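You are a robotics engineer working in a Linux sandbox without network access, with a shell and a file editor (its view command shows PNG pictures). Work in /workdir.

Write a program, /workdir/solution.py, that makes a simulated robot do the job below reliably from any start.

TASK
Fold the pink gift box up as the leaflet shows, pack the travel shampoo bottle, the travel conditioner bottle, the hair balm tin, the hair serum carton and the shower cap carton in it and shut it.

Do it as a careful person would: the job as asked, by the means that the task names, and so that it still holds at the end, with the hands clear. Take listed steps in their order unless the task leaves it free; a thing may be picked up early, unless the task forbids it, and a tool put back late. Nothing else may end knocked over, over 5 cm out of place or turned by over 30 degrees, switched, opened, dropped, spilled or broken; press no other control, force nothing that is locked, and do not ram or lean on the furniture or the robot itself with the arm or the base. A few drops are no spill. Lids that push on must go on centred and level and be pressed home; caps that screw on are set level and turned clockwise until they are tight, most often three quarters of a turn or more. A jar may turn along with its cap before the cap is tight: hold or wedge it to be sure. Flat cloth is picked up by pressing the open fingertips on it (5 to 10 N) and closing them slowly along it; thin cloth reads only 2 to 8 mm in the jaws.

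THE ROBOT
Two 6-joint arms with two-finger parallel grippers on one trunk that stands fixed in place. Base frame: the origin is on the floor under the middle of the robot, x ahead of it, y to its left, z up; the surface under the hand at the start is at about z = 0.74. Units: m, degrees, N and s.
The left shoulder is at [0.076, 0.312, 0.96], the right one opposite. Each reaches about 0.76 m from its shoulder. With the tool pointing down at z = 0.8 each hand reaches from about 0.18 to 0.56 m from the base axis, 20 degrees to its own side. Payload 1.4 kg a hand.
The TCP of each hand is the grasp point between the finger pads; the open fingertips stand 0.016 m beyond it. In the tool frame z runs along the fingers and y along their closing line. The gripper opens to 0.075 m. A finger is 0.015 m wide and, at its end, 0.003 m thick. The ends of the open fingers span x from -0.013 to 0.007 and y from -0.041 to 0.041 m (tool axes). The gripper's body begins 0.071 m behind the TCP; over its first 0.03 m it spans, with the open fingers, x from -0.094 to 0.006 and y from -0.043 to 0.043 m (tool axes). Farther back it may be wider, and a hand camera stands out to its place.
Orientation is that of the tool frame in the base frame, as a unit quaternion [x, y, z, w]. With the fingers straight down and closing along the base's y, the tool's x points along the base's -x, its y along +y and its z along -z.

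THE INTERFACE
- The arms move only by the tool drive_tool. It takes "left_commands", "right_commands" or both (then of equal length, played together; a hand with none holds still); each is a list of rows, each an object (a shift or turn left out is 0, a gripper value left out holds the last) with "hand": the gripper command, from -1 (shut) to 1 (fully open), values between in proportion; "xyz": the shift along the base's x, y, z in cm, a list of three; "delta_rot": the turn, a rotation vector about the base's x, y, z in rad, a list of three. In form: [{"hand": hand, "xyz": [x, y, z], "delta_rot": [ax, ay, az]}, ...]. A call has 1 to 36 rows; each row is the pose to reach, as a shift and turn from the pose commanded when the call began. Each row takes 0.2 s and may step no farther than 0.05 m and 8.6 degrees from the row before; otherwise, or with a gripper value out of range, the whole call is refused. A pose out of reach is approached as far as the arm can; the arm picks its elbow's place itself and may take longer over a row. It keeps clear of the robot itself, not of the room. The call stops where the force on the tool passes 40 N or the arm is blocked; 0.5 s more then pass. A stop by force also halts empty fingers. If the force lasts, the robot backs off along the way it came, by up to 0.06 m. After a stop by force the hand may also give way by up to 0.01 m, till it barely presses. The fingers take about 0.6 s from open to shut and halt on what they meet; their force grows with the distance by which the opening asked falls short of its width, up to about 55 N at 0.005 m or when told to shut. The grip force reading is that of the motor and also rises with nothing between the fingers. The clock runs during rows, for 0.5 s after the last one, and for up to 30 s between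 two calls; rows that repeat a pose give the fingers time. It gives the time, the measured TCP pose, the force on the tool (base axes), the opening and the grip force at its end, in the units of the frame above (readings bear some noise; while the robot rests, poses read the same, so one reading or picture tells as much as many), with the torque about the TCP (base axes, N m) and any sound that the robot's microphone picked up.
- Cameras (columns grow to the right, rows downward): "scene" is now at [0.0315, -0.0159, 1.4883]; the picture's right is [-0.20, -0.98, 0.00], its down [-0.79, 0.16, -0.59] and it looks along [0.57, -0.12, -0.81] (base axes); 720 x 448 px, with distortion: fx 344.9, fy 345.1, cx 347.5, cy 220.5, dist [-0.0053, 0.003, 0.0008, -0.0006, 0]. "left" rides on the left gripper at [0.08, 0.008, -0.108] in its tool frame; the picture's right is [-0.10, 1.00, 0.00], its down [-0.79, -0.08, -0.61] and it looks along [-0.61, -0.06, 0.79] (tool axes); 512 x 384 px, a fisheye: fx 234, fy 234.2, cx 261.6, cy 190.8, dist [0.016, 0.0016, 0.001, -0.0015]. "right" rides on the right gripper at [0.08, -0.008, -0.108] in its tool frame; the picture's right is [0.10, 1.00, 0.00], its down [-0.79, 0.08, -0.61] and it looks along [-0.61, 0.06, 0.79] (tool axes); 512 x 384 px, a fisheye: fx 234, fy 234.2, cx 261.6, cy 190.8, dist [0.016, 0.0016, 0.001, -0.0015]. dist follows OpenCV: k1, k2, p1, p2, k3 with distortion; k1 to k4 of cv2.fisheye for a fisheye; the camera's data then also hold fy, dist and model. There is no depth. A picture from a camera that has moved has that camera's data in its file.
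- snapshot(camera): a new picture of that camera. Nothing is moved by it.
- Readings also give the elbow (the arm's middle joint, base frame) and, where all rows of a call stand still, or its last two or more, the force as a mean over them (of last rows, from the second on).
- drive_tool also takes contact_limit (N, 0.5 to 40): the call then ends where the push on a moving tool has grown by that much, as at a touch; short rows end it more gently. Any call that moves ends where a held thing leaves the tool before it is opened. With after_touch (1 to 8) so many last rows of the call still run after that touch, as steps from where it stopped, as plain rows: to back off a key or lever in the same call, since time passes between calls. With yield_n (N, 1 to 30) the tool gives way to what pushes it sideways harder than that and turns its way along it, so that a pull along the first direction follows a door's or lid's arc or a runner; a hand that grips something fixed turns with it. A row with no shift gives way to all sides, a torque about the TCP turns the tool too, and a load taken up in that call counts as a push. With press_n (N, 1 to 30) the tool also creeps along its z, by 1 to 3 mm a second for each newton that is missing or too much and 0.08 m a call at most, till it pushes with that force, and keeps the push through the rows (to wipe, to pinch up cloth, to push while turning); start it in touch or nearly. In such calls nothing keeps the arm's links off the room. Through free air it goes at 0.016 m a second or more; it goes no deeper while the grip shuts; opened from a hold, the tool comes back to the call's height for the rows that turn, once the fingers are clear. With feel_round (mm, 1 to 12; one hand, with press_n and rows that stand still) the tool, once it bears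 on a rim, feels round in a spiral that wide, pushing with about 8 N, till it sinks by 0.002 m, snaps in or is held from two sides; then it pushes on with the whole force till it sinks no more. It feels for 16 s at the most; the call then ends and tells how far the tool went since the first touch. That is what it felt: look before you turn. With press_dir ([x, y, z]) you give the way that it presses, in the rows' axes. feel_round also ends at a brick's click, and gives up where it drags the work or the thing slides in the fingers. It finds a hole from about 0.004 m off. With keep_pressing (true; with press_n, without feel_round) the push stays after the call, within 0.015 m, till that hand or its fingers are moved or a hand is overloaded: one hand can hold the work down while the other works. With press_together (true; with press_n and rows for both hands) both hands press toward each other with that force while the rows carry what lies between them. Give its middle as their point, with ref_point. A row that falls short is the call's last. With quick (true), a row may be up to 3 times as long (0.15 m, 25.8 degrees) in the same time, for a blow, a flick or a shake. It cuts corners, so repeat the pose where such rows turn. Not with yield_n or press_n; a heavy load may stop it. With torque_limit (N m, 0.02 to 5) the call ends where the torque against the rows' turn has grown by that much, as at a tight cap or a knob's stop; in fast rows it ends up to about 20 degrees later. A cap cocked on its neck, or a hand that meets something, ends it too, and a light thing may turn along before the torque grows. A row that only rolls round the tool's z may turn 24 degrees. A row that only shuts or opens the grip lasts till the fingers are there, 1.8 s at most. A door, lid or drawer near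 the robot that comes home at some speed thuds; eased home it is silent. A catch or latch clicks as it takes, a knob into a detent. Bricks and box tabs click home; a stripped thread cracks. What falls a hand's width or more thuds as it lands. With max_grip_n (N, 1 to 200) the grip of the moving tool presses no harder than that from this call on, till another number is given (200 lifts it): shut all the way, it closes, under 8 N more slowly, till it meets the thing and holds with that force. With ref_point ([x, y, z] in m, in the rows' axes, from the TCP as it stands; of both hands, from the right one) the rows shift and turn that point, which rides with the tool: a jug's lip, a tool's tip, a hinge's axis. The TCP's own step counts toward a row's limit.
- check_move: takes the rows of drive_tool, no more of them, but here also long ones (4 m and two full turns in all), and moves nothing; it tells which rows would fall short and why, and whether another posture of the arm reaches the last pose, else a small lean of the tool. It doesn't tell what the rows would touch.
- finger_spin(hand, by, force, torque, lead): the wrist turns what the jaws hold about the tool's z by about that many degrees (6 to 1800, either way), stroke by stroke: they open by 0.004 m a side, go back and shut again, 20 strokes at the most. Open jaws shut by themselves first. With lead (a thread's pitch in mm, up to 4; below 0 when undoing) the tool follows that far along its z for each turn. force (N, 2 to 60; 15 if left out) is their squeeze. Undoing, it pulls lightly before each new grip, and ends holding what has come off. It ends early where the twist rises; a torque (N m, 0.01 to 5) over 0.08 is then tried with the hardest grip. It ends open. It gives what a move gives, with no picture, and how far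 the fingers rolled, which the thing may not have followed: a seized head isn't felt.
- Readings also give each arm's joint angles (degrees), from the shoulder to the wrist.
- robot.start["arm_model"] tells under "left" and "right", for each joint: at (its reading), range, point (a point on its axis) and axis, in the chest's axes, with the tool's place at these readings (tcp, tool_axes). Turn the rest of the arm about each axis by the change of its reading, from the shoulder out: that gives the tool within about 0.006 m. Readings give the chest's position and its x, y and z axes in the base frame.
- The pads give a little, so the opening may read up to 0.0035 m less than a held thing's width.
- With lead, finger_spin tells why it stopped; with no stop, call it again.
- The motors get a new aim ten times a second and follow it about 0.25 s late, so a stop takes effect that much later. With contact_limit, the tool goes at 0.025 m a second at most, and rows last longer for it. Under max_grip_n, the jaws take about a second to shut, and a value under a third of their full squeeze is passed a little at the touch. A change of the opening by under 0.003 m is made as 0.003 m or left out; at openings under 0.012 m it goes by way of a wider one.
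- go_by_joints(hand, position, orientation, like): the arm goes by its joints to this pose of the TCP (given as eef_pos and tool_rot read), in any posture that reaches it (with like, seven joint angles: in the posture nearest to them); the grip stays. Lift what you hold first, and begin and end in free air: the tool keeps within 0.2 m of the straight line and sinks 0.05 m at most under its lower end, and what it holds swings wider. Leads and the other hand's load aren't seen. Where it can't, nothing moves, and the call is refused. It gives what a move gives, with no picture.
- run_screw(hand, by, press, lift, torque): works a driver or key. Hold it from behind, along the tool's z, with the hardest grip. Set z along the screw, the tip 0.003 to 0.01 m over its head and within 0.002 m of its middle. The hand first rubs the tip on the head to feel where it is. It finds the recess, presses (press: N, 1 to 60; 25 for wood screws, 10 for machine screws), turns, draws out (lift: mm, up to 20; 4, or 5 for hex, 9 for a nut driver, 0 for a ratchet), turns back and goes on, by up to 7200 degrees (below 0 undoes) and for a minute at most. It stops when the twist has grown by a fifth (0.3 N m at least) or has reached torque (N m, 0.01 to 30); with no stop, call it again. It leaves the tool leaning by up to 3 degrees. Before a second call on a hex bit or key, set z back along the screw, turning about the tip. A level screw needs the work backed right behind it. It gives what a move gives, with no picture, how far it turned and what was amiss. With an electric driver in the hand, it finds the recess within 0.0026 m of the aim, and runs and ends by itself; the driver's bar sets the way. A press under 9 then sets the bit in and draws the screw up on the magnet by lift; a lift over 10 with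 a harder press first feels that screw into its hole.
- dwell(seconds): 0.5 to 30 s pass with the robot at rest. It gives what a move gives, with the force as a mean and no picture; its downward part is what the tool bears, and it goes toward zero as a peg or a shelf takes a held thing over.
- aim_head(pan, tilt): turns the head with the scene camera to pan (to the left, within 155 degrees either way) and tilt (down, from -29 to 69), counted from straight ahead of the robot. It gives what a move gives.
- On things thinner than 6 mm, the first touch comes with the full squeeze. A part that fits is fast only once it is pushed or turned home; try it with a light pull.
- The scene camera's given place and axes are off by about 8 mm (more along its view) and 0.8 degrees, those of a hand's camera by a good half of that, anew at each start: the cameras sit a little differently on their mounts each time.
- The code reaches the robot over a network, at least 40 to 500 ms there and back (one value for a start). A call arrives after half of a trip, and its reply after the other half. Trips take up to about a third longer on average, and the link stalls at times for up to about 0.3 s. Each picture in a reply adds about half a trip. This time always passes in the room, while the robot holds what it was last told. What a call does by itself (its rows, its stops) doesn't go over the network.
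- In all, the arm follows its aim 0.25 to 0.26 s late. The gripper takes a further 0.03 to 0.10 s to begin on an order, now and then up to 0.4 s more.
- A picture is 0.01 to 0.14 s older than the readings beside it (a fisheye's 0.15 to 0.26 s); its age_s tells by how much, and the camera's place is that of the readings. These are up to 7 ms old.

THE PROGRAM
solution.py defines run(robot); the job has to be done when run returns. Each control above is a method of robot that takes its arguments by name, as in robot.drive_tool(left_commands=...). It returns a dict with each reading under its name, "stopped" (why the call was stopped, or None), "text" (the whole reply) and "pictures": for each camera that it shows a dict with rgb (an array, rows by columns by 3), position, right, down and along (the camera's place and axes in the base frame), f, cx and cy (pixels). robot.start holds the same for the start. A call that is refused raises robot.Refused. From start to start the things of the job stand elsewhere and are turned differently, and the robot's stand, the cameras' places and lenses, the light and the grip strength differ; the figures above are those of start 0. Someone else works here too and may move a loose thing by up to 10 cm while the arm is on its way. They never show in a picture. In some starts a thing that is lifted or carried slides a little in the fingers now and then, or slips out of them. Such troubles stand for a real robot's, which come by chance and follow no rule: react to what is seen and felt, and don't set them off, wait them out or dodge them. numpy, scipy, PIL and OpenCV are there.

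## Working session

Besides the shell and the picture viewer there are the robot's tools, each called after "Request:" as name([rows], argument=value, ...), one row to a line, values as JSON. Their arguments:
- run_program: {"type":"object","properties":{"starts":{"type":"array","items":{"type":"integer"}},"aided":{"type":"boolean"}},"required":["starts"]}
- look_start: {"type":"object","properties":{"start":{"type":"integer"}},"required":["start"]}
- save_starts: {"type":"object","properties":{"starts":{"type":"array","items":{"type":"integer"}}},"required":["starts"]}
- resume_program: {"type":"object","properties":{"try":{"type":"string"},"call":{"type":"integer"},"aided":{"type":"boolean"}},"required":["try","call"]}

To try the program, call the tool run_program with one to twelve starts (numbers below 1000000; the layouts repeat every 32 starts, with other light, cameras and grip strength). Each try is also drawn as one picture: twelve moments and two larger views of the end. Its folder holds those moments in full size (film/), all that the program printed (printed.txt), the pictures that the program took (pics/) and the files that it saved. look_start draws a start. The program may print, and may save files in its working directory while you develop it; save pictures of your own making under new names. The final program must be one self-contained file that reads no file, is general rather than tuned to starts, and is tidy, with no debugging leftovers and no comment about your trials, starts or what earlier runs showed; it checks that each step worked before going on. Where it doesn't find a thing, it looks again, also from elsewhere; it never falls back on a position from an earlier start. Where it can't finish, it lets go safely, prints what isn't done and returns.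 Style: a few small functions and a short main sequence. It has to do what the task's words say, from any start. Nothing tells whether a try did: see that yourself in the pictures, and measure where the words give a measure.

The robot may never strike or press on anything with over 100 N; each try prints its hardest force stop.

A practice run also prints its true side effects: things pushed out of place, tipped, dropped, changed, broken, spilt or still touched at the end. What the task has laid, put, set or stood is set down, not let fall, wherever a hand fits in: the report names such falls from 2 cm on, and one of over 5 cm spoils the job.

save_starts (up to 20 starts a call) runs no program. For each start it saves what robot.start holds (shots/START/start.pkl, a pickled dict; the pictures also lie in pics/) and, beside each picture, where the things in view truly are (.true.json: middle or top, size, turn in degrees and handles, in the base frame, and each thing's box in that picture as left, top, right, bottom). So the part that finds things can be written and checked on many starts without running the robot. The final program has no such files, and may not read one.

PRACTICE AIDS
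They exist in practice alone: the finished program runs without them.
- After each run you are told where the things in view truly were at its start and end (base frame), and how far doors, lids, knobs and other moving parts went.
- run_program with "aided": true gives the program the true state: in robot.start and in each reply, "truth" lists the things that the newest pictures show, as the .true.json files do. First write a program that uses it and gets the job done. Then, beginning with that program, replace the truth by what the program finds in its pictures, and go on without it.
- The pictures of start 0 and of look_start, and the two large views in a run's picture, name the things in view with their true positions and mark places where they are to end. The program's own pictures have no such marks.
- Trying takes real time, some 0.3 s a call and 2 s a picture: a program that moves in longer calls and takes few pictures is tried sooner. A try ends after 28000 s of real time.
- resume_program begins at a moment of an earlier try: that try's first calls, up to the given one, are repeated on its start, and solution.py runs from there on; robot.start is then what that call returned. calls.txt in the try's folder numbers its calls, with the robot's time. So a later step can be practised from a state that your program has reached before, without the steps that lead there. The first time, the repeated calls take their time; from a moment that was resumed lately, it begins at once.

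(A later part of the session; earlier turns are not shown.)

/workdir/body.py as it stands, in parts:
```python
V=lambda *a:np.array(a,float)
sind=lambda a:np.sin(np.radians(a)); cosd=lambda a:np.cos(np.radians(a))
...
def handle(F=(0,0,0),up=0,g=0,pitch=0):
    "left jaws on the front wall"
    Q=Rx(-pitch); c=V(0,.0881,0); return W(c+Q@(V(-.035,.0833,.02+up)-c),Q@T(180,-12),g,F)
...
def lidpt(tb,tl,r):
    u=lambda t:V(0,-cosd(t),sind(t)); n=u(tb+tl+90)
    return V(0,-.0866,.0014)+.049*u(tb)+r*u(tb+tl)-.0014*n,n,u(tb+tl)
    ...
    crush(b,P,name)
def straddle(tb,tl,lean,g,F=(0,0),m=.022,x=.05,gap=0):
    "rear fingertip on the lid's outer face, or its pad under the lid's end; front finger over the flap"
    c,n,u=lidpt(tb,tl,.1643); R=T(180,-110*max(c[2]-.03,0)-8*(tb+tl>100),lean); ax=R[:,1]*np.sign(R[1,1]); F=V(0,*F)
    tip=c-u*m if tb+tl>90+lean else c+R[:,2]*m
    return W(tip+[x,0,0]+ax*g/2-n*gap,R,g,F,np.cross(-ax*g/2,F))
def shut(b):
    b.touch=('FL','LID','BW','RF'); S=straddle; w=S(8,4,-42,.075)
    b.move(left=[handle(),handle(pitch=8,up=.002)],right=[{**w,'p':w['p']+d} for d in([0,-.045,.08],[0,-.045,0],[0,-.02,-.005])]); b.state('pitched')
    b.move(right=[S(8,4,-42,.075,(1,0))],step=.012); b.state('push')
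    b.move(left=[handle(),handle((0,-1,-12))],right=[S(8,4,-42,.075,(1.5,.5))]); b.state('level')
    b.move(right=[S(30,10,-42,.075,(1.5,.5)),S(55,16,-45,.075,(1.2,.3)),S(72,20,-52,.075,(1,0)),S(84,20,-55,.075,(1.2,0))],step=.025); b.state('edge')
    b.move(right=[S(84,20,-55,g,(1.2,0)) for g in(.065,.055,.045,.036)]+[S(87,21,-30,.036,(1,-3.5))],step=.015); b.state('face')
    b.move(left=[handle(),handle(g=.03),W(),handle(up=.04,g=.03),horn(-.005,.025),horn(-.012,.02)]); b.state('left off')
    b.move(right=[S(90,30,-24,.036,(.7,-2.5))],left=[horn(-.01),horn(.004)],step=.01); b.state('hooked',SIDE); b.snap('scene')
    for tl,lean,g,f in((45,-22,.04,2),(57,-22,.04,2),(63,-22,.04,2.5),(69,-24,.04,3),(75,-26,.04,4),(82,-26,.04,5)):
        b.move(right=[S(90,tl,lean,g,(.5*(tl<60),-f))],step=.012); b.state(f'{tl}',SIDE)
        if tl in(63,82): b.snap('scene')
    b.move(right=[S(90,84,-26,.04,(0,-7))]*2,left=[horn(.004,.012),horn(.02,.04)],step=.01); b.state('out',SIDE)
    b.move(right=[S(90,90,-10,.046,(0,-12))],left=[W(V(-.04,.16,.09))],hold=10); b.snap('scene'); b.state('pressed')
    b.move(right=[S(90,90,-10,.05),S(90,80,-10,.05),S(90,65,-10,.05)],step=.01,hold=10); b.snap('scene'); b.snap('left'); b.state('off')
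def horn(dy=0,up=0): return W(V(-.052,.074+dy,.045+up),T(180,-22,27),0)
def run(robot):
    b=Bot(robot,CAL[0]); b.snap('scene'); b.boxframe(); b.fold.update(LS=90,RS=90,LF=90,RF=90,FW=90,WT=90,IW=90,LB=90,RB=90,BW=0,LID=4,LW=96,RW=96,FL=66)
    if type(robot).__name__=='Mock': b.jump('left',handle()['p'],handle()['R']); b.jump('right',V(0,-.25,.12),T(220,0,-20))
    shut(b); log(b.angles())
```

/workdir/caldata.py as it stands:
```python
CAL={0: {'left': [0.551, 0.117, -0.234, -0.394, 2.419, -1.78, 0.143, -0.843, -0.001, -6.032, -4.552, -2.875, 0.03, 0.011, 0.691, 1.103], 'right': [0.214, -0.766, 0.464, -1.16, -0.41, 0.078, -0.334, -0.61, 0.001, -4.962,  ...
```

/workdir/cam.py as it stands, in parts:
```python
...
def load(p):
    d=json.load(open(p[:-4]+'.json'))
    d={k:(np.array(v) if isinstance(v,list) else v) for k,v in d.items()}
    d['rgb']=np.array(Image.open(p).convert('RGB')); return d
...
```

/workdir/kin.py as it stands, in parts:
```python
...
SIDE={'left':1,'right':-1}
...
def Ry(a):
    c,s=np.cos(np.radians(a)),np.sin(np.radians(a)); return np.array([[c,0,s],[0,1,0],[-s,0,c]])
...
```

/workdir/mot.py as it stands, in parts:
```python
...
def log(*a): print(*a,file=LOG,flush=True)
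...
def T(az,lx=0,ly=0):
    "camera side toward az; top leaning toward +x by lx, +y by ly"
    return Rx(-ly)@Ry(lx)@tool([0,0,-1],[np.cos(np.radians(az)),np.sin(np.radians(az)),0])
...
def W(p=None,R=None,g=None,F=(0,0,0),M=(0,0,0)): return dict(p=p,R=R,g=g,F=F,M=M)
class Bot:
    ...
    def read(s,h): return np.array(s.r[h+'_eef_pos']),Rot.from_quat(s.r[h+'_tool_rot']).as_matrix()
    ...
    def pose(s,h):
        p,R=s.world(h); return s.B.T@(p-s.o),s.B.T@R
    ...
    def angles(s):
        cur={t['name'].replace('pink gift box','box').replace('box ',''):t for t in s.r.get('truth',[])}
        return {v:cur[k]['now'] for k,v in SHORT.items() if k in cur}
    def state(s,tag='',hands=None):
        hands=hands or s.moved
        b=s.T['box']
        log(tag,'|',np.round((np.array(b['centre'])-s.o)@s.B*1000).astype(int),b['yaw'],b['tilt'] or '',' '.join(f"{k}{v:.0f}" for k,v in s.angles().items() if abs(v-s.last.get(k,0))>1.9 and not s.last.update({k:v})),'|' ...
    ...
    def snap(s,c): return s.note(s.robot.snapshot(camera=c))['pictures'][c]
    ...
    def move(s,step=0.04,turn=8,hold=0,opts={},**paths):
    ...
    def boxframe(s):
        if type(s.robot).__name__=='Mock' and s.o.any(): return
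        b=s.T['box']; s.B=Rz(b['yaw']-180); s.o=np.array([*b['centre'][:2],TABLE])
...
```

```bash
cd /workdir; ls start0 start0/pics runs | head -90; cat runs/060_start0/log.txt; cat runs/058_start0/log.txt; cat drymod.py
```

```text
runs:
002_start1
004_start0
005_start0
006_start0
007_start0
008_start0
009_start0
009_start3
010_start0
011_start0
012_start0
013_start0
014_start0
015_start0
016_start0
017_start0
018_start0
019_start0
020_start0
021_start0
022_start0
023_start0
024_start0
025_start0
026_start0
027_start0
028_start0
029_start0
030_start0
031_start0
032_start0
033_start0
034_start0
035_start0
036_start0
037_start0
038_start0
039_start0
040_start0
041_start0
042_start0
043_start0
044_start0
045_start0
046_start0
047_start0
048_start0
049_start0
050_start0
051_start0
052_start0
053_start0
054_start0
055_start0
056_start0
057_start0
058_start0
059_start0
060_start0

start0:
pics

start0/pics:
000_left.json
000_left.png
000_right.json
000_right.png
000_scene.json
000_scene.png
pitched | [ 0  1 12] 174.0 7 LID6 | l[3 0 3] a1 F[ 0  1 -3] o9 r[ 5 -4  2] a0 F[-2  2  0] o75
push | [ 0  2 12] 174.0 7 LW94 | r[1 4 3] a1 F[-3  2  1] o75
level | [1 1 2] 174.0   | l[ 2 -1  4] a1 F[  0  -1 -12] o9 r[0 5 5] a2 F[1 0 0] o75
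edge | [1 1 2] 174.0  LID21 | r[1 0 4] a1 F[0 1 0] o75
face | [1 1 1] 174.0  LID26 FL76 | r[-2  2 -1] a1 F[ 1  1 -1] o36
STOP stopped in row 9 (left hand): the held thing left the tool; the comman
left off | [-3  2  1] 174.0  LID24 FL83 | l[1 0 2] a1 F[ 0  0 -1] o0
hooked | [-3  3  1] 174.0  LID30 | l[ 0 -3  1] a0 F[-2  1  2] o0 r[-2  2 -2] a1 F[ 2  1 -1] o36
45 | [-3  3  1] 174.0  LID44 FL67 | l[ 0 -3  1] a0 F[0 1 0] o0 r[-3 -3 -3] a1 F[ 1  1 -1] o40
57 | [3 6 1] 178.0  LID51 FL64 | l[ 0 -3  1] a0 F[ 0 -1 -1] o0 r[ 2 -4  8] a1 F[ 2  3 -4] o40
63 | [6 9 2] -180.0  LID62 FL48 | l[ 1 -3  1] a1 F[0 0 0] o0 r[  5 -10  13] a2 F[ 3  4 -7] o41
69 | [11 12  1] -177.0  FL44 | l[ 2 -3  2] a1 F[ 0 -4 -3] o0 r[ 8 -9 25] a2 F[  1   4 -10] o40
75 | [15 14  2] -175.0  FL39 | l[ 3 -3  4] a2 F[ 0 -4  2] o0 r[11 -9 36] a3 F[  4   8 -17] o40
82 | [24 12  1] -171.0  LID69 FL4 | l[ 5 -7  7] a4 F[ 0 -4 -2] o0 r[15 -5 41] a3 F[  0   3 -12] o40
out | [15 -3  1] -169.0  LID92 FL-24 | l[-2  0 -3] a0 F[0 0 1] o0 r[ -1 -12 -13] a3 F[ 0  2 -5] o40
pressed | [15 -3  1] -169.0  FL-37 | r[ -1 -12  -2] a2 F[  0   2 -11] o46 l[-1  1 -2] a1 F[0 0 0] o0
off | [16  0  1] -169.0  LID74 FL-4 | r[ 1  0 -2] a0 F[-1  1  0] o50
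{'LS': 89.2, 'LB': 89.2, 'FW': 89.5, 'WT': 79.1, 'IW': 99.9, 'LID': 74.3, 'RW': 95.2, 'LW': 92.5, 'FL': -3.9}
pinched | [0 0 1] 152.0  LID13 RW66 | r[0 2 3] a1 F[1 0 0] o2
laid | [0 0 1] 152.0  LID9 FL97 | r[0 0 5] a0 F[1 0 0] o2
leant | [0 0 2] 152.0  LID0 FL139 | r[1 2 1] a1 F[ 1  3 -3] o2
flat | [0 0 2] 152.0  FL172 | r[ 2 -7  0] a3 F[  0   1 -22] o26
free | [0 0 2] 152.0  LID4 FL96 | r[0 1 1] a0 F[0 0 0] o39
95.5
pinched | [0 0 1] 152.0  FL93 | r[-1  0  0] a0 F[ 1  1 -1] o2
leant | [0 0 2] 152.0  LID0 FL140 | r[ 0 -2 -4] a0 F[ 3  4 -3] o2
flat | [0 1 2] 152.0  FL172 | r[ 2 -8  0] a2 F[ -2   0 -21] o27
free | [0 1 1] 152.0  LID3 FL100 | r[ 0 -1  1] a0 F[1 0 0] o40
99.8
pinched | [0 1 2] 152.0  FL93 | r[ 1  0 -2] a0 F[1 0 0] o2
leant | [0 1 2] 152.0  LID0 FL140 | r[ 2 -2 -5] a0 F[ 3  4 -2] o2
flat | [0 1 2] 152.0  FL172 | r[ 3 -7  0] a2 F[ -1   2 -22] o27
free | [0 1 1] 152.0  LID3 FL104 | r[ 1 -1  3] a0 F[-2 -1  1] o40
103.7
pinched | [1 0 1] 153.0  LB90 BW-0 LID1 LW89 | r[3 2 3] a1 F[-1  1 -6] o2
leant | [1 0 2] 153.0  LW139 | r[0 0 0] a1 F[ 1  1 -5] o2
flat | [0 1 2] 152.0  LW172 | r[4 0 0] a1 F[  0   1 -21] o27
free | [0 1 1] 152.0  LID3 LW96 | r[ 0  1 -1] a1 F[ 0 -1  1] o40
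pinched | [0 1 1] 152.0  RW90 | r[-2  1  3] a0 F[ 1  2 -4] o2
leant | [0 1 2] 152.0  RW141 | r[-1  1  1] a1 F[ 3  3 -2] o2
flat | [0 1 2] 152.0  LID0 RW172 | r[-8  0 -1] a3 F[  0  -1 -22] o27
free | [2 2 1] 153.0  LID3 RW96 | r[2 0 1] a1 F[-1 -2  0] o40
 | [2 2 1] 153.0   | r[2 0 1] a1 F[-1 -2  0] o40
{'RS': 90.8, 'LS': 88.8, 'RF': 89.6, 'RB': 91.2, 'FW': 89.7, 'WT': 80.7, 'IW': 99.7, 'LID': 3.2, 'RW': 95.8, 'FL': 103.6}
carried | [3 0 1] 174.0   | l[ 4 -1  4] a1 F[  0  -1 -12] o9
pitched | [-1  0 12] 174.0 7  | l[ 3 -1  3] a1 F[0 0 0] o9 r[ 2 -1  2] a0 F[0 1 0] o75
push | [-1  0 12] 174.0 7  | r[1 2 3] a1 F[-1  0  0] o75
level | [1 3 2] 174.0  LID5 | l[3 1 4] a1 F[ -2  -1 -10] o9 r[0 5 6] a2 F[-1  0  0] o75
edge | [1 3 2] 174.0  LID20 | r[0 1 3] a1 F[2 1 0] o60
face | [1 3 2] 174.0  LID24 FL112 | r[-3 -4 -6] a2 F[-1  1 -2] o34
left off | [1 3 1] 174.0  BW84 | l[ 1 -2  2] a0 F[-2  0  0] o30
32 | [ 3 12  1] 175.0  BW90 LID27 | r[-1 -1 -1] a1 F[ 3  2 -1] o34
45 | [ 4 13  1] 175.0  LID41 | r[-1  1  1] a1 F[ 1  3 -1] o34
58 | [ 4 14  1] 175.0  LID55 FL104 | r[-1  1 -1] a1 F[-2  0  0] o40
68 | [ 4 14  1] 175.0  LID65 | r[ 0 -1  0] a1 F[ 1  2 -1] o50
74 | [ 4 14  1] 175.0  LID72 | r[ 0 -2  0] a1 F[ 2  2 -1] o50
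80 | [ 4 14  1] 175.0  LID79 | r[ 1 -2 -1] a1 F[ 2  2 -1] o50
86 | [ 4 14  1] 175.0  LID85 | r[ 2 -3  1] a1 F[ 2  3 -1] o50
pressed | [ 0 12  1] 175.0  LID92 | r[-4 -8 -7] a2 F[  1   1 -10] o50
off | [ 1 13  1] 175.0  LID69 | r[ 1 -1  0] a0 F[1 0 0] o50
{'RS': 90.8, 'LS': 89.5, 'FW': 89.5, 'WT': 80.4, 'IW': 98.7, 'LID': 69.4, 'RW': 95.7, 'LW': 96.2, 'FL': 103.3}
#!/usr/bin/env python3
"""kinematic dry run of solution.py: ./dry x y yaw(mine)"""
import sys,os,numpy as np,runpy,traceback
from kin import *
exec(open('/workdir/boxm.py').read())
import cv2
from scipy.spatial import cKDTree
def fill(P,d=.004):
    P=np.array(P); g=np.stack(np.meshgrid(*[np.linspace(P[:,i].min(),P[:,i].max(),int(np.ptp(P[:,i])/d)+2) for i in(0,1)]),-1).reshape(-1,2)
    g=g[[cv2.pointPolygonTest(np.float32(P*1000),tuple(map(float,p*1000)),True)>-.5 for p in g]]; return np.c_[g,np.zeros(len(g))]
FILL={n:fill(v[3]) for n,v in PANELS.items()}; _tree={}
def boxtree(fold):
    key=tuple(sorted(fold.items()))
    if key not in _tree:
        F=frames(fold); _tree[key]=(cKDTree(np.concatenate([FILL[n]@F[n][0].T+F[n][1] for n in F])),np.concatenate([[n]*len(FILL[n]) for n in F]))
    return _tree[key]
def handpts(g):
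    P=[];N=[]
    for s in(1,-1):
        for h in np.arange(.016,.086,.005):
            for x in(-.0063-.867*h,-.003-.43*h,.006): P+=[(x,s*g/2,h),(x,s*(g/2+np.interp(h,[0,.02,.04,.07],[.003,.0066,.0137,.025])),h)]; N+=['blade']*2
    for x in np.linspace(-.094,.006,11):
        for y in np.linspace(-.055,.055,11): P.append((x,y,.087)); N.append('body')
    for x in(.06,.08,.1):
        for y in(-.02,0,.02): P.append((x,y,.11+(x-.06)*.4)); N.append('cam')
    P=np.array(P); P[:,2]=.016-P[:,2]; return P,np.array(N)
def boxgap(p,R,g,fold):
    "p = fingertip in box frame"
    P,N=handpts(g); P=p+(P-[0,0,.016])@R.T; t,M=boxtree(fold); d,j=t.query(P); out=[]
    for k in('blade','body','cam'):
        m=N==k; i=d[m].argmin(); out.append(min((d[m][i],k+'/'+M[j[m][i]]),(P[m,2].min(),k+'/table')))
    return out
def shape(h,p,R,g):
    q=ik(h,p,R); p,R,(sh,el,w,p6)=fk(h,q,True); t=lambda x,y,hh:p+R@[x,y,.016-hh]
    caps=[(sh,el,.045,'upper'),(el,w,.062,'fore'),(w,p6,.068,'wrist'),(p6,t(-.044,0,.125),.035,'motor'),
      (t(-.075,-.035,.1),t(-.075,.035,.1),.02,'body'),(t(-.014,-.035,.1),t(-.014,.035,.1),.02,'body'),(t(-.044,-.035,.1),t(-.044,.035,.1),.02,'body'),(t(-.02,0,.14),t(.08,0,.13),.012,'stalk'),(t(.08,0,.124),t(.09,0,.135),.022,'cam')]
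    for s in(1,-1): caps+=[(t(0,s*(g/2+.003),.003),t(-.006,s*(g/2+.01),.08),.006,'finger'),(t(0,s*(g/2+.003),.003),t(-.075,s*(g/2+.01),.08),.006,'finger')]
    P=np.concatenate([np.linspace(a,b,9) for a,b,r,n in caps]); return P,np.repeat([c[2] for c in caps],9),np.repeat([c[3] for c in caps],9),q
class Mock:
    class Refused(Exception): pass
    def __init__(s,x,y,yaw):
        s.p={'left':np.array([.244,.48,1.]),'right':np.array([.3,-.3,1.])}; s.R={h:tool([0,0,-1],[-1,0,0]) for h in SIDE}; s.g={h:.075 for h in SIDE}; s.t=0; s.n=0; s.hits={}; s.gg=dict(s.g)
        s.box=dict(name='pink gift box',centre=[x,y,.741],yaw=yaw+180,tilt=0); s.start=s.rd()
    def rd(s):
        r=dict(time=s.t,stopped=None,text='',truth=[s.box],pictures={c:None for c in('left','right','scene')})
        for h in SIDE: r.update({h+'_eef_pos':s.p[h].copy(),h+'_tool_rot':Rot.from_matrix(s.R[h]).as_quat(),h+'_opening':s.g[h],h+'_contact_force':[0,0,0.],h+'_torque':[0,0,0.],h+'_grasp_force':0})
        return r
    def gap(s):
        a,b=[shape(h,s.p[h],s.R[h],s.g[h]) for h in SIDE]; D=np.linalg.norm(a[0][:,None]-b[0],axis=2)-a[1][:,None]-b[1]; i,j=np.unravel_index(D.argmin(),D.shape)
        plat=min(np.min((np.hypot(np.maximum(k[0][:,0]-.19,0),np.maximum(k[0][:,2]-.89,0))-np.where(k[2]=='wrist',.04,k[1]))[27:]) for k in(a,b))
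        return D.min(),a[2][i]+'/'+b[2][j],min(np.min(np.minimum(k[3]-LIM[:,0],LIM[:,1]-k[3])) for k in(a,b)),plat
    def check(s,b,h,p,R,g):
        if g is not None: s.gg[h]=g
        for (d,n),lim in zip(boxgap(b.B.T@(p-b.o),b.B.T@R,s.gg[h],b.fold),(.004,.015,.02)):
            if d<lim and n.split('/')[1] not in b.touch and not(s.gg[h]<.006 and d>.0004 and n[:5]=='blade' and n[6:] in('LS','RS','FW','IW','WT')): s.hits[h[0]+' '+n]=min(s.hits.get(h[0]+' '+n,9),round(d*1000))
    def report(s,G,what):
        if s.hits: print(s.n+1,'line',[f.lineno for f in traceback.extract_stack() if f.filename=='solution.py'][2:-1],s.hits); s.hits={}
        s.n+=1; g=min(G); m=min(x[2] for x in G); pl=min(x[3] for x in G)
        if g[0]<.015 or m<6 or pl<.01: print(s.n,what,'line',[f.lineno for f in traceback.extract_stack() if f.filename=='solution.py'][2:-1],f'gap {g[0]*1000:.0f} {g[1]} joint {m:.0f} platform {pl*1000:.0f}')
    def drive_tool(s,**k):
        p0,R0=dict(s.p),dict(s.R); G=[]; hs=[h for h in SIDE if h+'_commands' in k]
        for i in range(len(k[hs[0]+'_commands'])):
            for h in hs:
                r=k[h+'_commands'][i]; s.p[h]=p0[h]+np.array(r['xyz'])/100; s.R[h]=Rot.from_rotvec(r['delta_rot']).as_matrix()@R0[h]
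                if 'hand' in r: s.g[h]=(r['hand']+1)*.0375
            G.append(s.gap()); s.t+=.2
        s.t+=.6; s.report(G,'drive'); return s.rd()
    def go_by_joints(s,hand,position,orientation,**k):
        s.p[hand]=np.array(position); s.R[hand]=Rot.from_quat(orientation).as_matrix(); s.t+=2; s.report([s.gap()],'jump'); return s.rd()
    def snapshot(s,camera): return s.rd()
    def aim_head(s,**k): return s.rd()
    def dwell(s,seconds): return s.rd()
if __name__=='__main__':
    m=Mock(*map(float,sys.argv[1:4])); runpy.run_path('solution.py')['run'](m); print('time',m.t,'calls',m.n)
```

View /workdir/start0/pics/000_scene.png

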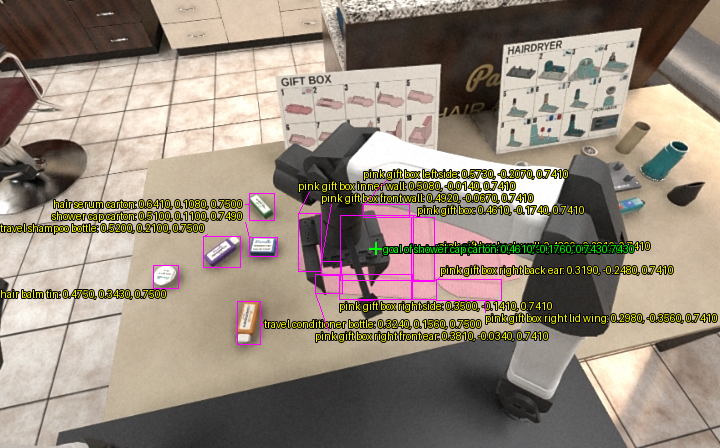

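```bash
cd /workdir; python3 - <<'E'
s=open('body.py').read()
i=s.index("    b.move(left=[handle(),handle(g=.03),W(),handle(up=.04,g=.03),horn"); j=s.index("def run(robot)")
s=s[:i]+'''    b.move(left=[handle(),handle(g=.03),W(),handle(up=.045,g=.03),W(V(-.04,.17,.13),T(180,-15,15),.075)]); b.state('left off')
    b.move(right=[S(90,32,-24,.036,(.7,-2.5)),S(90,45,-22,.04,(.5,-2)),S(90,58,-25,.04,(0,-2)),S(90,68,-45,.04,(0,-1.5))],step=.012); b.state('low'); b.snap('scene'); b.boxframe(); b.touch=('FL','LID','BW')
def vee(tl,tf,f=0,press=0,up=0,b=.026,a=.05,x=-.035,wide=0,lx=-8):
    "upper fingertip on the lid, lower one on the flap"
    c,n,u=lidpt(90,tl,.1629); t=90+tl+tf; m=V(0,sind(t),cosd(t)); hi=c-a*u
    lo=c+n*.0014+b*V(0,-cosd(t),sind(t))-.0014*m; d=lo-hi; g=np.linalg.norm(d); d/=g; g+=wide
    return W(hi+d*g/2+[x,0,up],T(180,0,np.degrees(np.arctan2(-d[2],d[1])))@Ry(-lx),g,m*f-V(0,0,press),np.cross(d*g/2,m*f+V(0,0,press)))
def backstop(f=0,gap=0,up=0,x=-.03): return W(V(x,-.0915-gap,.036+up),T(180,0,-22),0,(0,f,0))
def tuck(b):
    b.fold.update(BW=90,LID=68)
    b.move(left=[vee(68,65,up=.04),vee(68,65,up=.008),vee(70,66,1,1)],step=.02); b.state('vee',SIDE)
    p=b.pose('right')[0]
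    b.move(right=[W(p+[0,-.02,.025]),backstop(gap=.03,up=.07),backstop(gap=.015),backstop(1)],step=.03); b.state('backstop',SIDE); b.snap('scene')
    for tl,tf,f in((71,80,3),(72,95,5.5),(73,108,8),(76,108,8),(79,108,8)):
        w=vee(tl,tf,f,1.5*(tf>90)); b.move(left=[w],right=[backstop(-w['F'][1])],step=.008); b.state(f'{tl} {tf}',SIDE)
    b.snap('scene'); b.snap('left')
    b.move(left=[vee(79,98,3,3),vee(79,94,0,3,b=.02,wide=.008)],right=[backstop(3),backstop(1)],step=.008); b.state('released',SIDE)
    hi=lambda tl,f,lean:(lambda R:W(lidpt(90,tl,.1129)[0]+R[:,1]*np.sign(R[1,1])*.03+[-.035,0,0],R,.06,(0,0,-f),(.03*f,0,0)))(T(180,-4,lean))
    b.move(left=[hi(80,4,-8),hi(85,6,-10),hi(90,8,-10)],step=.008); b.state('down',SIDE)
    b.move(left=[hi(90,15,-10)],right=[backstop(3)],hold=10); b.state('pressed',SIDE); b.snap('scene')
    b.move(left=[hi(90,0,-10),hi(80,0,-10),hi(68,0,-10)],right=[backstop(0),backstop(gap=.02)],step=.008,hold=10); b.state('off',SIDE); b.snap('scene'); b.snap('left')
'''+s[j:].replace("shut(b); log","shut(b); tuck(b); log")
open('body.py','w').write(s)
E
./mk 059 154; ./dry .403 -.04 -6; python3 -c "
import json;d=json.load(open('shots/0/pics/000_scene.true.json')) if 0 else 0" ; ls shots/0 shots/0/pics
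```

```text
state at 287.3 for 287.4
ValueError('out of reach left [0.3735 0.0144 0.8744] [36.1324 57.6002 41.4349 89.1182 83.3551 32.2038]') [370, 366, 352, 142, 127, 111]
time 19 calls 9
shots/0:
pics
start.pkl

shots/0/pics:
000_left.json
000_left.png
000_left.true.json
000_right.json
000_right.png
000_right.true.json
000_scene.json
000_scene.png
000_scene.true.json
```

```bash
cd /workdir; sed -i 's/@Ry(-lx),g/@Ry(lx),g/; s/wide=0,lx=-8/wide=0,lx=-12/; s/(T(180,-4,lean))/(T(180,-10,lean))/' body.py; ./mk 059 154; ./dry .403 -.04 -6
```

```text
state at 287.3 for 287.4
10 drive line [352, 143] gap -19 body/body joint 30 platform 69
11 drive line [354, 143] gap -4 body/finger joint 42 platform 61
time 40 calls 20
```

```bash
cd /workdir; sed -i 's/a=.05,x=-.035,wide=0,lx=-12/a=.05,x=-.05,wide=0,lx=-20/; s/(T(180,-10,lean))/(T(180,-18,lean))/; s/m=.022,x=.05,gap=0/m=.022,x=.06,gap=0/; s/+\[-.035,0,0\],R,.06/+[-.05,0,0],R,.06/; s/up=0,x=-.03): return W(V(x,-.0915/up=0,x=-.05): return W(V(x,-.0915/; s/S(90,68,-45,.04,(0,-1.5))/S(90,68,-52,.03,(0,-1.5),.03)/' body.py; ./mk 059 154; ./dry .403 -.04 -6
```

```text
state at 287.3 for 287.4
19 drive line [361, 143] gap 55 wrist/body joint 44 platform 8
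time 40 calls 20
```

```bash
cd /workdir; sed -i 's/if g\[0\]<.015 or/if g[0]<.027 or/' drymod.py; sed -i 's/(T(180,-18,lean))/(T(180,-13,lean))/' body.py; ./mk 059 154; ./dry .403 -.04 -6
```

```text
state at 287.3 for 287.4
10 drive line [352, 143] gap 15 finger/cam joint 42 platform 34
time 40 calls 20
```

Request:
resume_program(try="059_start0", call=154, aided=true)

```text
start 0: the program ran to its end; ended at 329 s after 27 calls; force stops 0; side effects: care box lid is still touched; care box flap is still touched; picture: runs/061_start0/film.png
truly, at the start (base frame, m): pink gift box middle [0.461, -0.174, 0.741], turned 164.0 degrees; travel shampoo bottle middle [0.52, 0.21, 0.75], turned -56.0 degrees; pink gift box inside top [0.461, -0.176, 0.743], turned 164.0 degrees; travel conditioner bottle middle [0.324, 0.156, 0.75], turned 165.0 degrees; hair balm tin middle [0.475, 0.343, 0.75], turned 72.0 degrees; hair serum carton middle [0.641, 0.108, 0.75], turned 29.0 degrees; shower cap carton middle [0.51, 0.11, 0.749], turned -103.0 degrees; pink gift box right side middle [0.35, -0.141, 0.741], turned to 0.0 degrees (shut 90.0, open 0.0); pink gift box right front ear middle [0.381, -0.034, 0.741], turned to -0.0 degrees (shut 90.0, open 0.0); pink gift box right back ear middle [0.319, -0.248, 0.741], turned to 0.0 degrees (shut 90.0, open 0.0); pink gift box front wall middle [0.492, -0.067, 0.741], turned to -0.0 degrees (shut 90.0, open 0.0); pink gift box wall top middle [0.5, -0.04, 0.741], turned to -0.0 degrees (shut 90.0, open 0.0); pink gift box inner wall middle [0.508, -0.014, 0.741], turned to 0.0 degrees (shut 90.0, open 0.0); pink gift box back wall middle [0.43, -0.281, 0.741], turned to -0.0 degrees (shut 90.0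, open 0.0); pink gift box right lid wing middle [0.298, -0.356, 0.741], turned to 0.0 degrees (shut 90.0, open 0.0); pink gift box left side middle [0.573, -0.207, 0.741], turned to 0.0 degrees (shut 90.0, open 0.0)
truly, at the end (base frame, m): pink gift box middle [0.417, -0.011, 0.741], turned 174.0 degrees; travel shampoo bottle middle [0.52, 0.21, 0.75], turned -56.0 degrees; travel conditioner bottle middle [0.324, 0.156, 0.75], turned 165.0 degrees; hair balm tin middle [0.475, 0.343, 0.75], turned 72.0 degrees; shower cap carton middle [0.51, 0.11, 0.749], turned -103.0 degrees; pink gift box right lid wing middle [0.33, -0.021, 0.831], turned to 94.7 degrees (shut 90.0, open 0.0); pink gift box lid flap middle [0.42, 0.016, 0.877], turned to 130.0 degrees (shut 90.0, open 0.0); pink gift box right back ear middle [0.345, -0.087, 0.766], turned to 89.3 degrees (shut 90.0, open 0.0); pink gift box lid middle [0.413, -0.045, 0.843], turned to 59.3 degrees (shut 90.0, open 0.0); pink gift box back wall middle [0.407, -0.102, 0.766], turned to 79.6 degrees (shut 90.0, open 0.0); pink gift box right side middle [0.326, -0.001, 0.766], turned to 90.8 degrees (shut 90.0, open 0.0); pink gift box wall top middle [0.426, 0.072, 0.791], turned to 80.2 degrees (shut 90.0, open 0.0); pink gift box inner wall middle [0.426, 0.068, 0.768], turned to 98.8 degrees (shut 90.0, open 0.0); pink gift box front wall middle [0.426, 0.075, 0.766], turned to 89.5 degrees (shut 90.0, open 0.0); leaflet middle [0.761, -0.197, 0.873], turned -96.0 degrees; red switch cap middle [0.45, -0.585, 0.747], turned -90.0 degrees
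truly, parts that move: pink gift box right side turns from 90 (shut) to 0 (open) degrees: 0 at the start, 0 to 90.9 on the way, 90.8 at the end; pink gift box right front ear turns from 90 (shut) to 0 (open) degrees: -0 at the start, -0 to 89.6 on the way, 89.6 at the end; pink gift box right back ear turns from 90 (shut) to 0 (open) degrees: 0 at the start, 0 to 91.1 on the way, 89.3 at the end; pink gift box front wall turns from 90 (shut) to 0 (open) degrees: -0 at the start, -0 to 90 on the way, 89.5 at the end; pink gift box wall top turns from 90 (shut) to 0 (open) degrees: -0 at the start, -0 to 80.7 on the way, 80.2 at the end; pink gift box inner wall turns from 90 (shut) to 0 (open) degrees: 0 at the start, 0 to 100 on the way, 98.8 at the end; pink gift box back wall turns from 90 (shut) to 0 (open) degrees: -0 at the start, -0 to 90.5 on the way, 79.6 at the end; pink gift box right lid wing turns from 90 (shut) to 0 (open) degrees: 0 at the start, 0 to 96.1 on the way, 94.7 at the end
```

```bash
cd /workdir; ./show -n 3 -w 500
```

```text
pitched | [ 1 2 11] 175.0 7 LID7 | l[3 1 3] a1 F[ 0 0 -4] o9 r[ 6 -8 2] a1 F[-2 4 0] o75
push | [ 2 3 11] 175.0 6 LW94 | r[1 3 2] a1 F[0 1 0] o75
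level | [1 3 1] 174.0 | l[1 1 4] a1 F[ 2 -2 -11] o9 r[1 5 5] a2 F[ 1 -1 1] o75
edge | [1 3 2] 174.0 LID21 | r[2 0 5] a1 F[-2 0 0] o75
face | [1 2 1] 174.0 LID26 FL76 | r[-2 1 0] a1 F[-2 -1 -3] o36
left off | [1 2 1] 174.0 | l[ 1 -1 2] a1 F[-2 1 0] o75
low | [0 5 1] 176.0 LID67 FL65 | r[-1 -1 1] a1 F[-1 0 -2] o30
vee | [ 0 -3 1] 177.0 LID69 | l[-1 -4 3] a1 F[ 1 -1 -1] o67 r[-1 -1 1] a1 F[1 0 0] o30
backstop | [ 0 -1 1] 176.0 BW90 FL70 | l[ 0 -3 3] a1 F[ 0 0 -1] o67 r[1 2 5] a1 F[1 0 0] o0
71 80 | [0 0 1] 176.0 LID72 FL87 | l[-1 -6 -1] a1 F[-2 0 -1] o62 r[1 3 5] a1 F[ 1 2 -1] o0
72 95 | [1 2 1] 177.0 FL112 | l[-1 -8 -1] a1 F[ 0 -3 0] o56 r[2 6 5] a1 F[2 4 0] o0
73 108 | [4 9 1] 175.0 BW84 LID68 FL135 | l[ 3 -23 13] a5 F[-2 -1 -3] o51 r[ 2 10 7] a3 F[0 5 1] o0
76 108 | [ 7 17 2] 173.0 BW81 LID60 | l[ 7 -39 22] a8 F[-1 -1 -1] o51 r[ 2 15 9] a4 F[1 3 1] o0
79 108 | [ 7 17 2] 173.0 FL138 | l[ 6 -39 27] a8 F[-1 -4 -4] o51 r[ 2 16 9] a4 F[1 3 1] o0
released | [ 7 21 1] 174.0 BW90 LID64 FL134 | l[ 7 -15 11] a4 F[ 0 0 -3] o63 r[2 6 5] a1 F[0 1 0] o0
STOP stopped in row 2 (left hand): the held thing left the tool; the comman
down | [12 4 44] 173.0 30 BW87 LID88 FL130 | l[ 11 -46 33] a12 F[ 3 -1 -19] o61 r[ 1 -5 -2] a1 F[-1 2 -2] o0
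pressed | [13 4 43] 173.0 29 | l[ 9 -43 26] a11 F[ 3 -2 -24] o62 r[ 2 -4 -1] a1 F[0 3 0] o0
off | [11 25 1] 174.0 RB89 BW80 LID59 | l[ 10 -18 12] a5 F[ 1 0 -5] o61 r[ 1 -1 -1] a0 F[-1 0 0] o0
{'RS': 90.8, 'RB': 89.3, 'LB': 88.7, 'FW': 89.5, 'WT': 80.2, 'IW': 98.8, 'BW': 79.6, 'LID': 59.3, 'RW': 94.7, 'FL': 130.0}

9 pics
```

View /workdir/tmp/a.png

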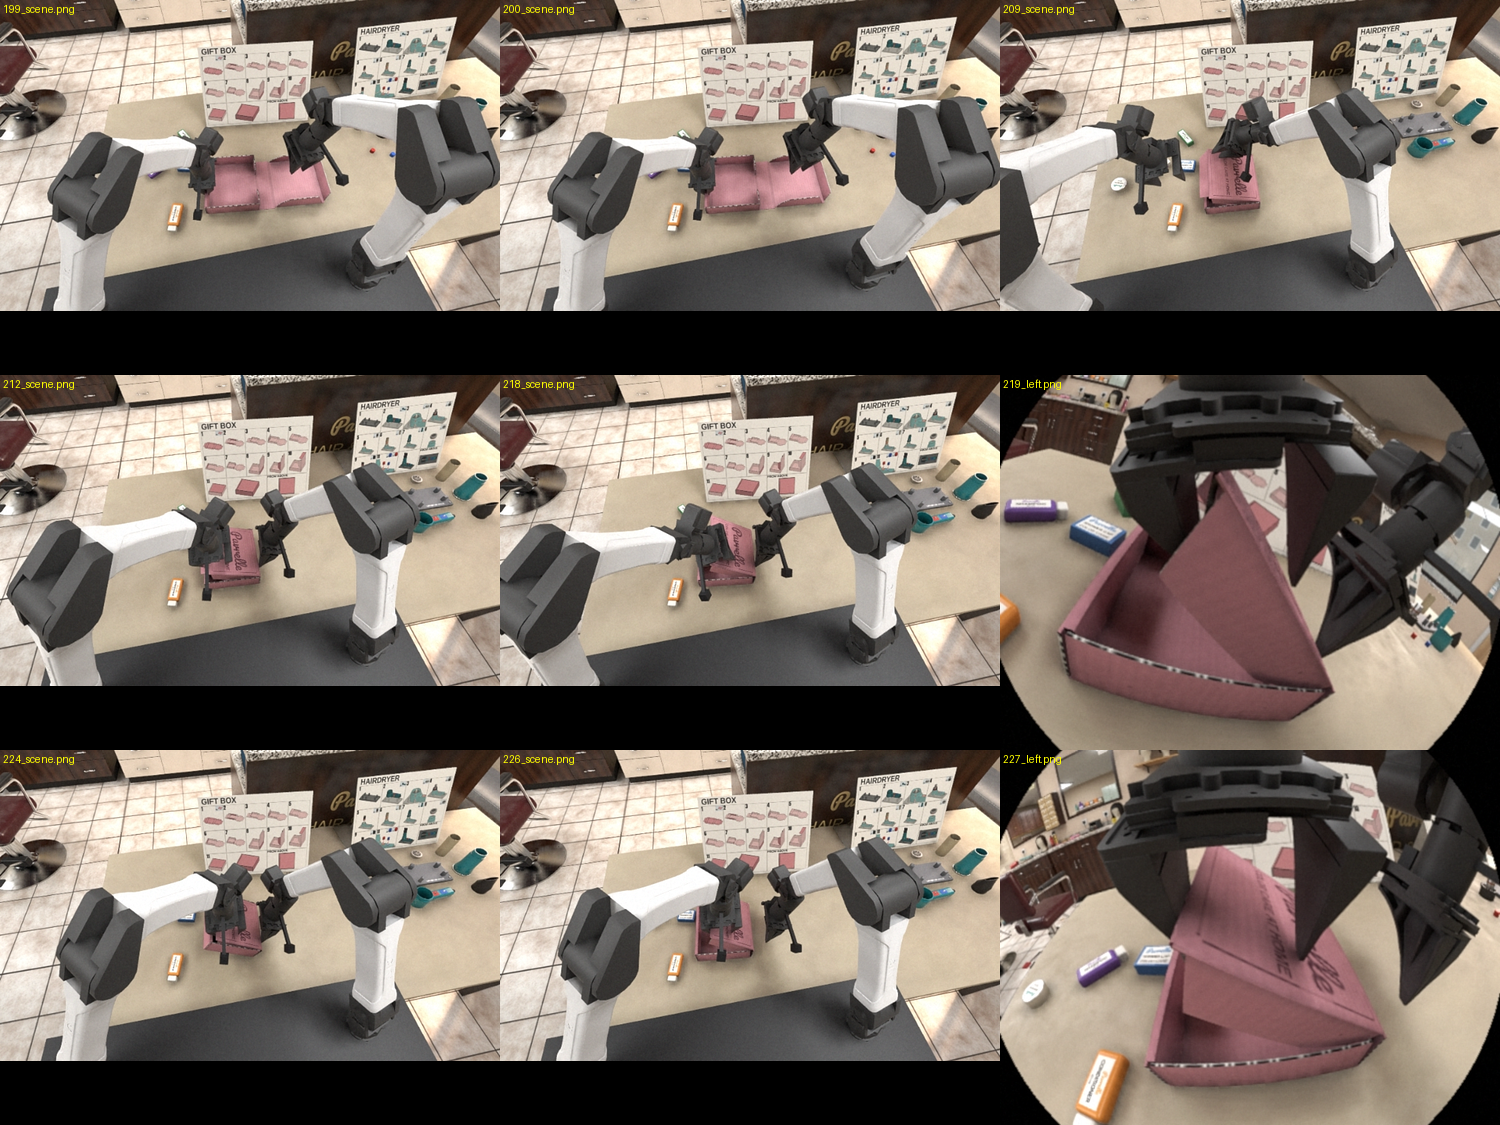

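```bash
cd /workdir; tail -30 runs/061_start0/calls.txt | cut -c1-100
```

```text
152 285.3 s drive_tool
153 287.3 s drive_tool
154 287.4 s snapshot
155 287.5 s snapshot
156 289.8 s drive_tool
157 290.8 s drive_tool
158 292.1 s drive_tool
159 295.3 s drive_tool
160 297.6 s drive_tool
161 300.1 s drive_tool
162 303.8 s drive_tool
163 303.9 s snapshot
164 306.4 s drive_tool
165 309.6 s drive_tool
166 309.6 s snapshot
167 310.5 s drive_tool
168 311.8 s drive_tool
169 312.9 s drive_tool
170 313.7 s drive_tool
171 314.5 s drive_tool
172 314.6 s snapshot
173 314.7 s snapshot
174 316.9 s drive_tool
175 318.3 s drive_tool
176 321.4 s drive_tool
177 324.2 s drive_tool
178 324.3 s snapshot
179 328.8 s drive_tool
180 328.9 s snapshot
181 329.0 s snapshot
```

```bash
cd /workdir; python3 - <<'E'
s=open('body.py').read()
i=s.index("    for tl,tf,f in((71,80,3)"); j=s.index("    b.snap('scene'); b.snap('left')\n    b.move(left=[vee(79,98")
s=s[:i]+'''def tuck2(b):
    more=0; off=lambda h:(b.pose(h)[0]-b.B.T@(b.aim[h][0]-b.o))[1]
    for tl,tf,f in((71,80,2),(72,95,3.3),(73,106,4.2),(74,106,4.2),(77,106,4.2),(80,104,4)):
        w=vee(tl,tf,f+more,2*(tf>90)); b.move(left=[w],right=[backstop(-w['F'][1])],step=.008); b.state(f'{tl} {tf} f{f+more:.1f}',SIDE)
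        if type(b.robot).__name__!='Mock': more-=120*(off('right')-off('left')-.006)
'''+s[j:]
s=s.replace("b.move(left=[vee(79,98,3,3),vee(79,94,0,3,b=.02,wide=.008)],right=[backstop(3),backstop(1)]","b.move(left=[vee(80,98,2,3),vee(80,94,0,3,b=.02,wide=.008)],right=[backstop(2),backstop(1)]").replace("hi(80,4,-8)","hi(81,4,-8)")
i=s.index("def run(robot)")
s=s[:i]+'''def run(robot):
    b=Bot(robot,CAL[0]); tuck2(b); log(b.angles())
'''
open('body.py','w').write(s)
E
./mk 061 166
```

```text
state at 309.6 for 309.6
```

Request:
resume_program(try="061_start0", call=166, aided=true)

```text
start 0: the program ran to its end; ended at 328 s after 15 calls; force stops 0; side effects: none; picture: runs/062_start0/film.png
truly, at the start (base frame, m): pink gift box middle [0.461, -0.174, 0.741], turned 164.0 degrees; travel shampoo bottle middle [0.52, 0.21, 0.75], turned -56.0 degrees; pink gift box inside top [0.461, -0.176, 0.743], turned 164.0 degrees; travel conditioner bottle middle [0.324, 0.156, 0.75], turned 165.0 degrees; hair balm tin middle [0.475, 0.343, 0.75], turned 72.0 degrees; hair serum carton middle [0.641, 0.108, 0.75], turned 29.0 degrees; shower cap carton middle [0.51, 0.11, 0.749], turned -103.0 degrees; pink gift box right side middle [0.35, -0.141, 0.741], turned to 0.0 degrees (shut 90.0, open 0.0); pink gift box right front ear middle [0.381, -0.034, 0.741], turned to -0.0 degrees (shut 90.0, open 0.0); pink gift box right back ear middle [0.319, -0.248, 0.741], turned to 0.0 degrees (shut 90.0, open 0.0); pink gift box front wall middle [0.492, -0.067, 0.741], turned to -0.0 degrees (shut 90.0, open 0.0); pink gift box wall top middle [0.5, -0.04, 0.741], turned to -0.0 degrees (shut 90.0, open 0.0); pink gift box inner wall middle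 [0.508, -0.014, 0.741], turned to 0.0 degrees (shut 90.0, open 0.0); pink gift box back wall middle [0.43, -0.281, 0.741], turned to -0.0 degrees (shut 90.0, open 0.0); pink gift box right lid wing middle [0.298, -0.356, 0.741], turned to 0.0 degrees (shut 90.0, open 0.0); pink gift box left side middle [0.573, -0.207, 0.741], turned to 0.0 degrees (shut 90.0, open 0.0)
truly, at the end (base frame, m): travel shampoo bottle middle [0.52, 0.21, 0.75], turned -56.0 degrees; travel conditioner bottle middle [0.324, 0.156, 0.75], turned 165.0 degrees; hair balm tin middle [0.475, 0.343, 0.75], turned 72.0 degrees; hair serum carton middle [0.641, 0.108, 0.75], turned 29.0 degrees; shower cap carton middle [0.51, 0.11, 0.749], turned -103.0 degrees; pink gift box right back ear middle [0.335, -0.104, 0.766], turned to 89.5 degrees (shut 90.0, open 0.0); pink gift box back wall middle [0.398, -0.112, 0.766], turned to 87.7 degrees (shut 90.0, open 0.0); pink gift box lid middle [0.403, -0.032, 0.787], turned to 94.5 degrees (shut 90.0, open 0.0); pink gift box wall top middle [0.409, 0.059, 0.791], turned to 80.3 degrees (shut 90.0, open 0.0); pink gift box right lid wing middle [0.319, -0.024, 0.768], turned to 95.9 degrees (shut 90.0, open 0.0); pink gift box right side middle [0.313, -0.019, 0.766], turned to 90.8 degrees (shut 90.0, open 0.0); pink gift box inner wall middle [0.409, 0.055, 0.768], turned to 98.7 degrees (shut 90.0, open 0.0); pink gift box front wall middle [0.409, 0.062, 0.766], turned to 89.5 degrees (shut 90.0, open 0.0); pink gift box left side middle [0.495, -0.03, 0.766], turned to 89.6 degrees (shut 90.0, open 0.0); leaflet middle [0.761, -0.197, 0.873], turned -96.0 degrees
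truly, parts that move: pink gift box right side turns from 90 (shut) to 0 (open) degrees: 0 at the start, 0 to 90.9 on the way, 90.8 at the end; pink gift box right front ear turns from 90 (shut) to 0 (open) degrees: -0 at the start, -0 to 89.6 on the way, 89.6 at the end; pink gift box right back ear turns from 90 (shut) to 0 (open) degrees: 0 at the start, 0 to 91.1 on the way, 89.5 at the end; pink gift box front wall turns from 90 (shut) to 0 (open) degrees: -0 at the start, -0 to 90 on the way, 89.5 at the end; pink gift box wall top turns from 90 (shut) to 0 (open) degrees: -0 at the start, -0 to 80.7 on the way, 80.3 at the end; pink gift box inner wall turns from 90 (shut) to 0 (open) degrees: 0 at the start, 0 to 100 on the way, 98.7 at the end; pink gift box back wall turns from 90 (shut) to 0 (open) degrees: -0 at the start, -0 to 90.5 on the way, 87.7 at the end; pink gift box right lid wing turns from 90 (shut) to 0 (open) degrees: 0 at the start, 0 to 96.1 on the way, 95.9 at the end
```

```bash
cd /workdir; ./show -n 3 -w 500 -s=-5:
```

```text
71 80 f2.0 | [ 0 -1 1] 176.0 BW90 LID72 FL81 | l[-1 -3 0] a0 F[ 0 -1 -1] o62 r[1 2 5] a1 F[ 1 1 -1] o0
72 95 f3.3 | [1 1 1] 177.0 LID75 FL95 | l[-2 -2 -3] a1 F[ 0 -3 0] o56 r[2 3 5] a1 F[0 2 0] o0
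73 106 f4.3 | [0 1 1] 177.0 FL107 | l[-2 -2 -2] a1 F[ 0 -3 0] o52 r[2 4 5] a1 F[1 4 0] o0
74 106 f4.4 | [0 1 1] 177.0 LID77 | l[-2 -2 -2] a0 F[-2 -3 0] o52 r[2 4 5] a1 F[1 3 0] o0
77 106 f4.4 | [0 1 1] 177.0 LID80 FL109 | l[-2 -3 -2] a1 F[-1 -2 -1] o52 r[2 4 5] a1 F[1 4 1] o0
80 104 f4.1 | [0 1 1] 177.0 LID82 | l[-2 -3 0] a0 F[-1 -2 -2] o52 r[2 4 5] a1 F[0 3 0] o0
released | [-1 9 1] 177.0 BW87 LID84 FL91 | l[-3 0 -1] a0 F[ 1 -1 -1] o63 r[2 3 4] a1 F[0 1 0] o0
down | [-1 10 1] 177.0 BW89 LID93 FL87 | l[-2 2 -3] a1 F[ 0 0 -7] o60 r[2 3 4] a1 F[-1 0 0] o0
pressed | [-1 10 1] 177.0 | l[-2 3 -4] a1 F[ 0 0 -13] o60 r[ 2 11 8] a3 F[0 1 1] o0
off | [-1 10 1] 177.0 | l[ 1 -1 -1] a0 F[-1 0 0] o60 r[2 0 2] a0 F[-1 1 0] o0
{'RS': 90.8, 'RB': 89.5, 'FW': 89.5, 'WT': 80.3, 'IW': 98.7, 'BW': 87.7, 'LID': 94.5, 'RW': 95.9, 'FL': 85.3}

5 pics
```

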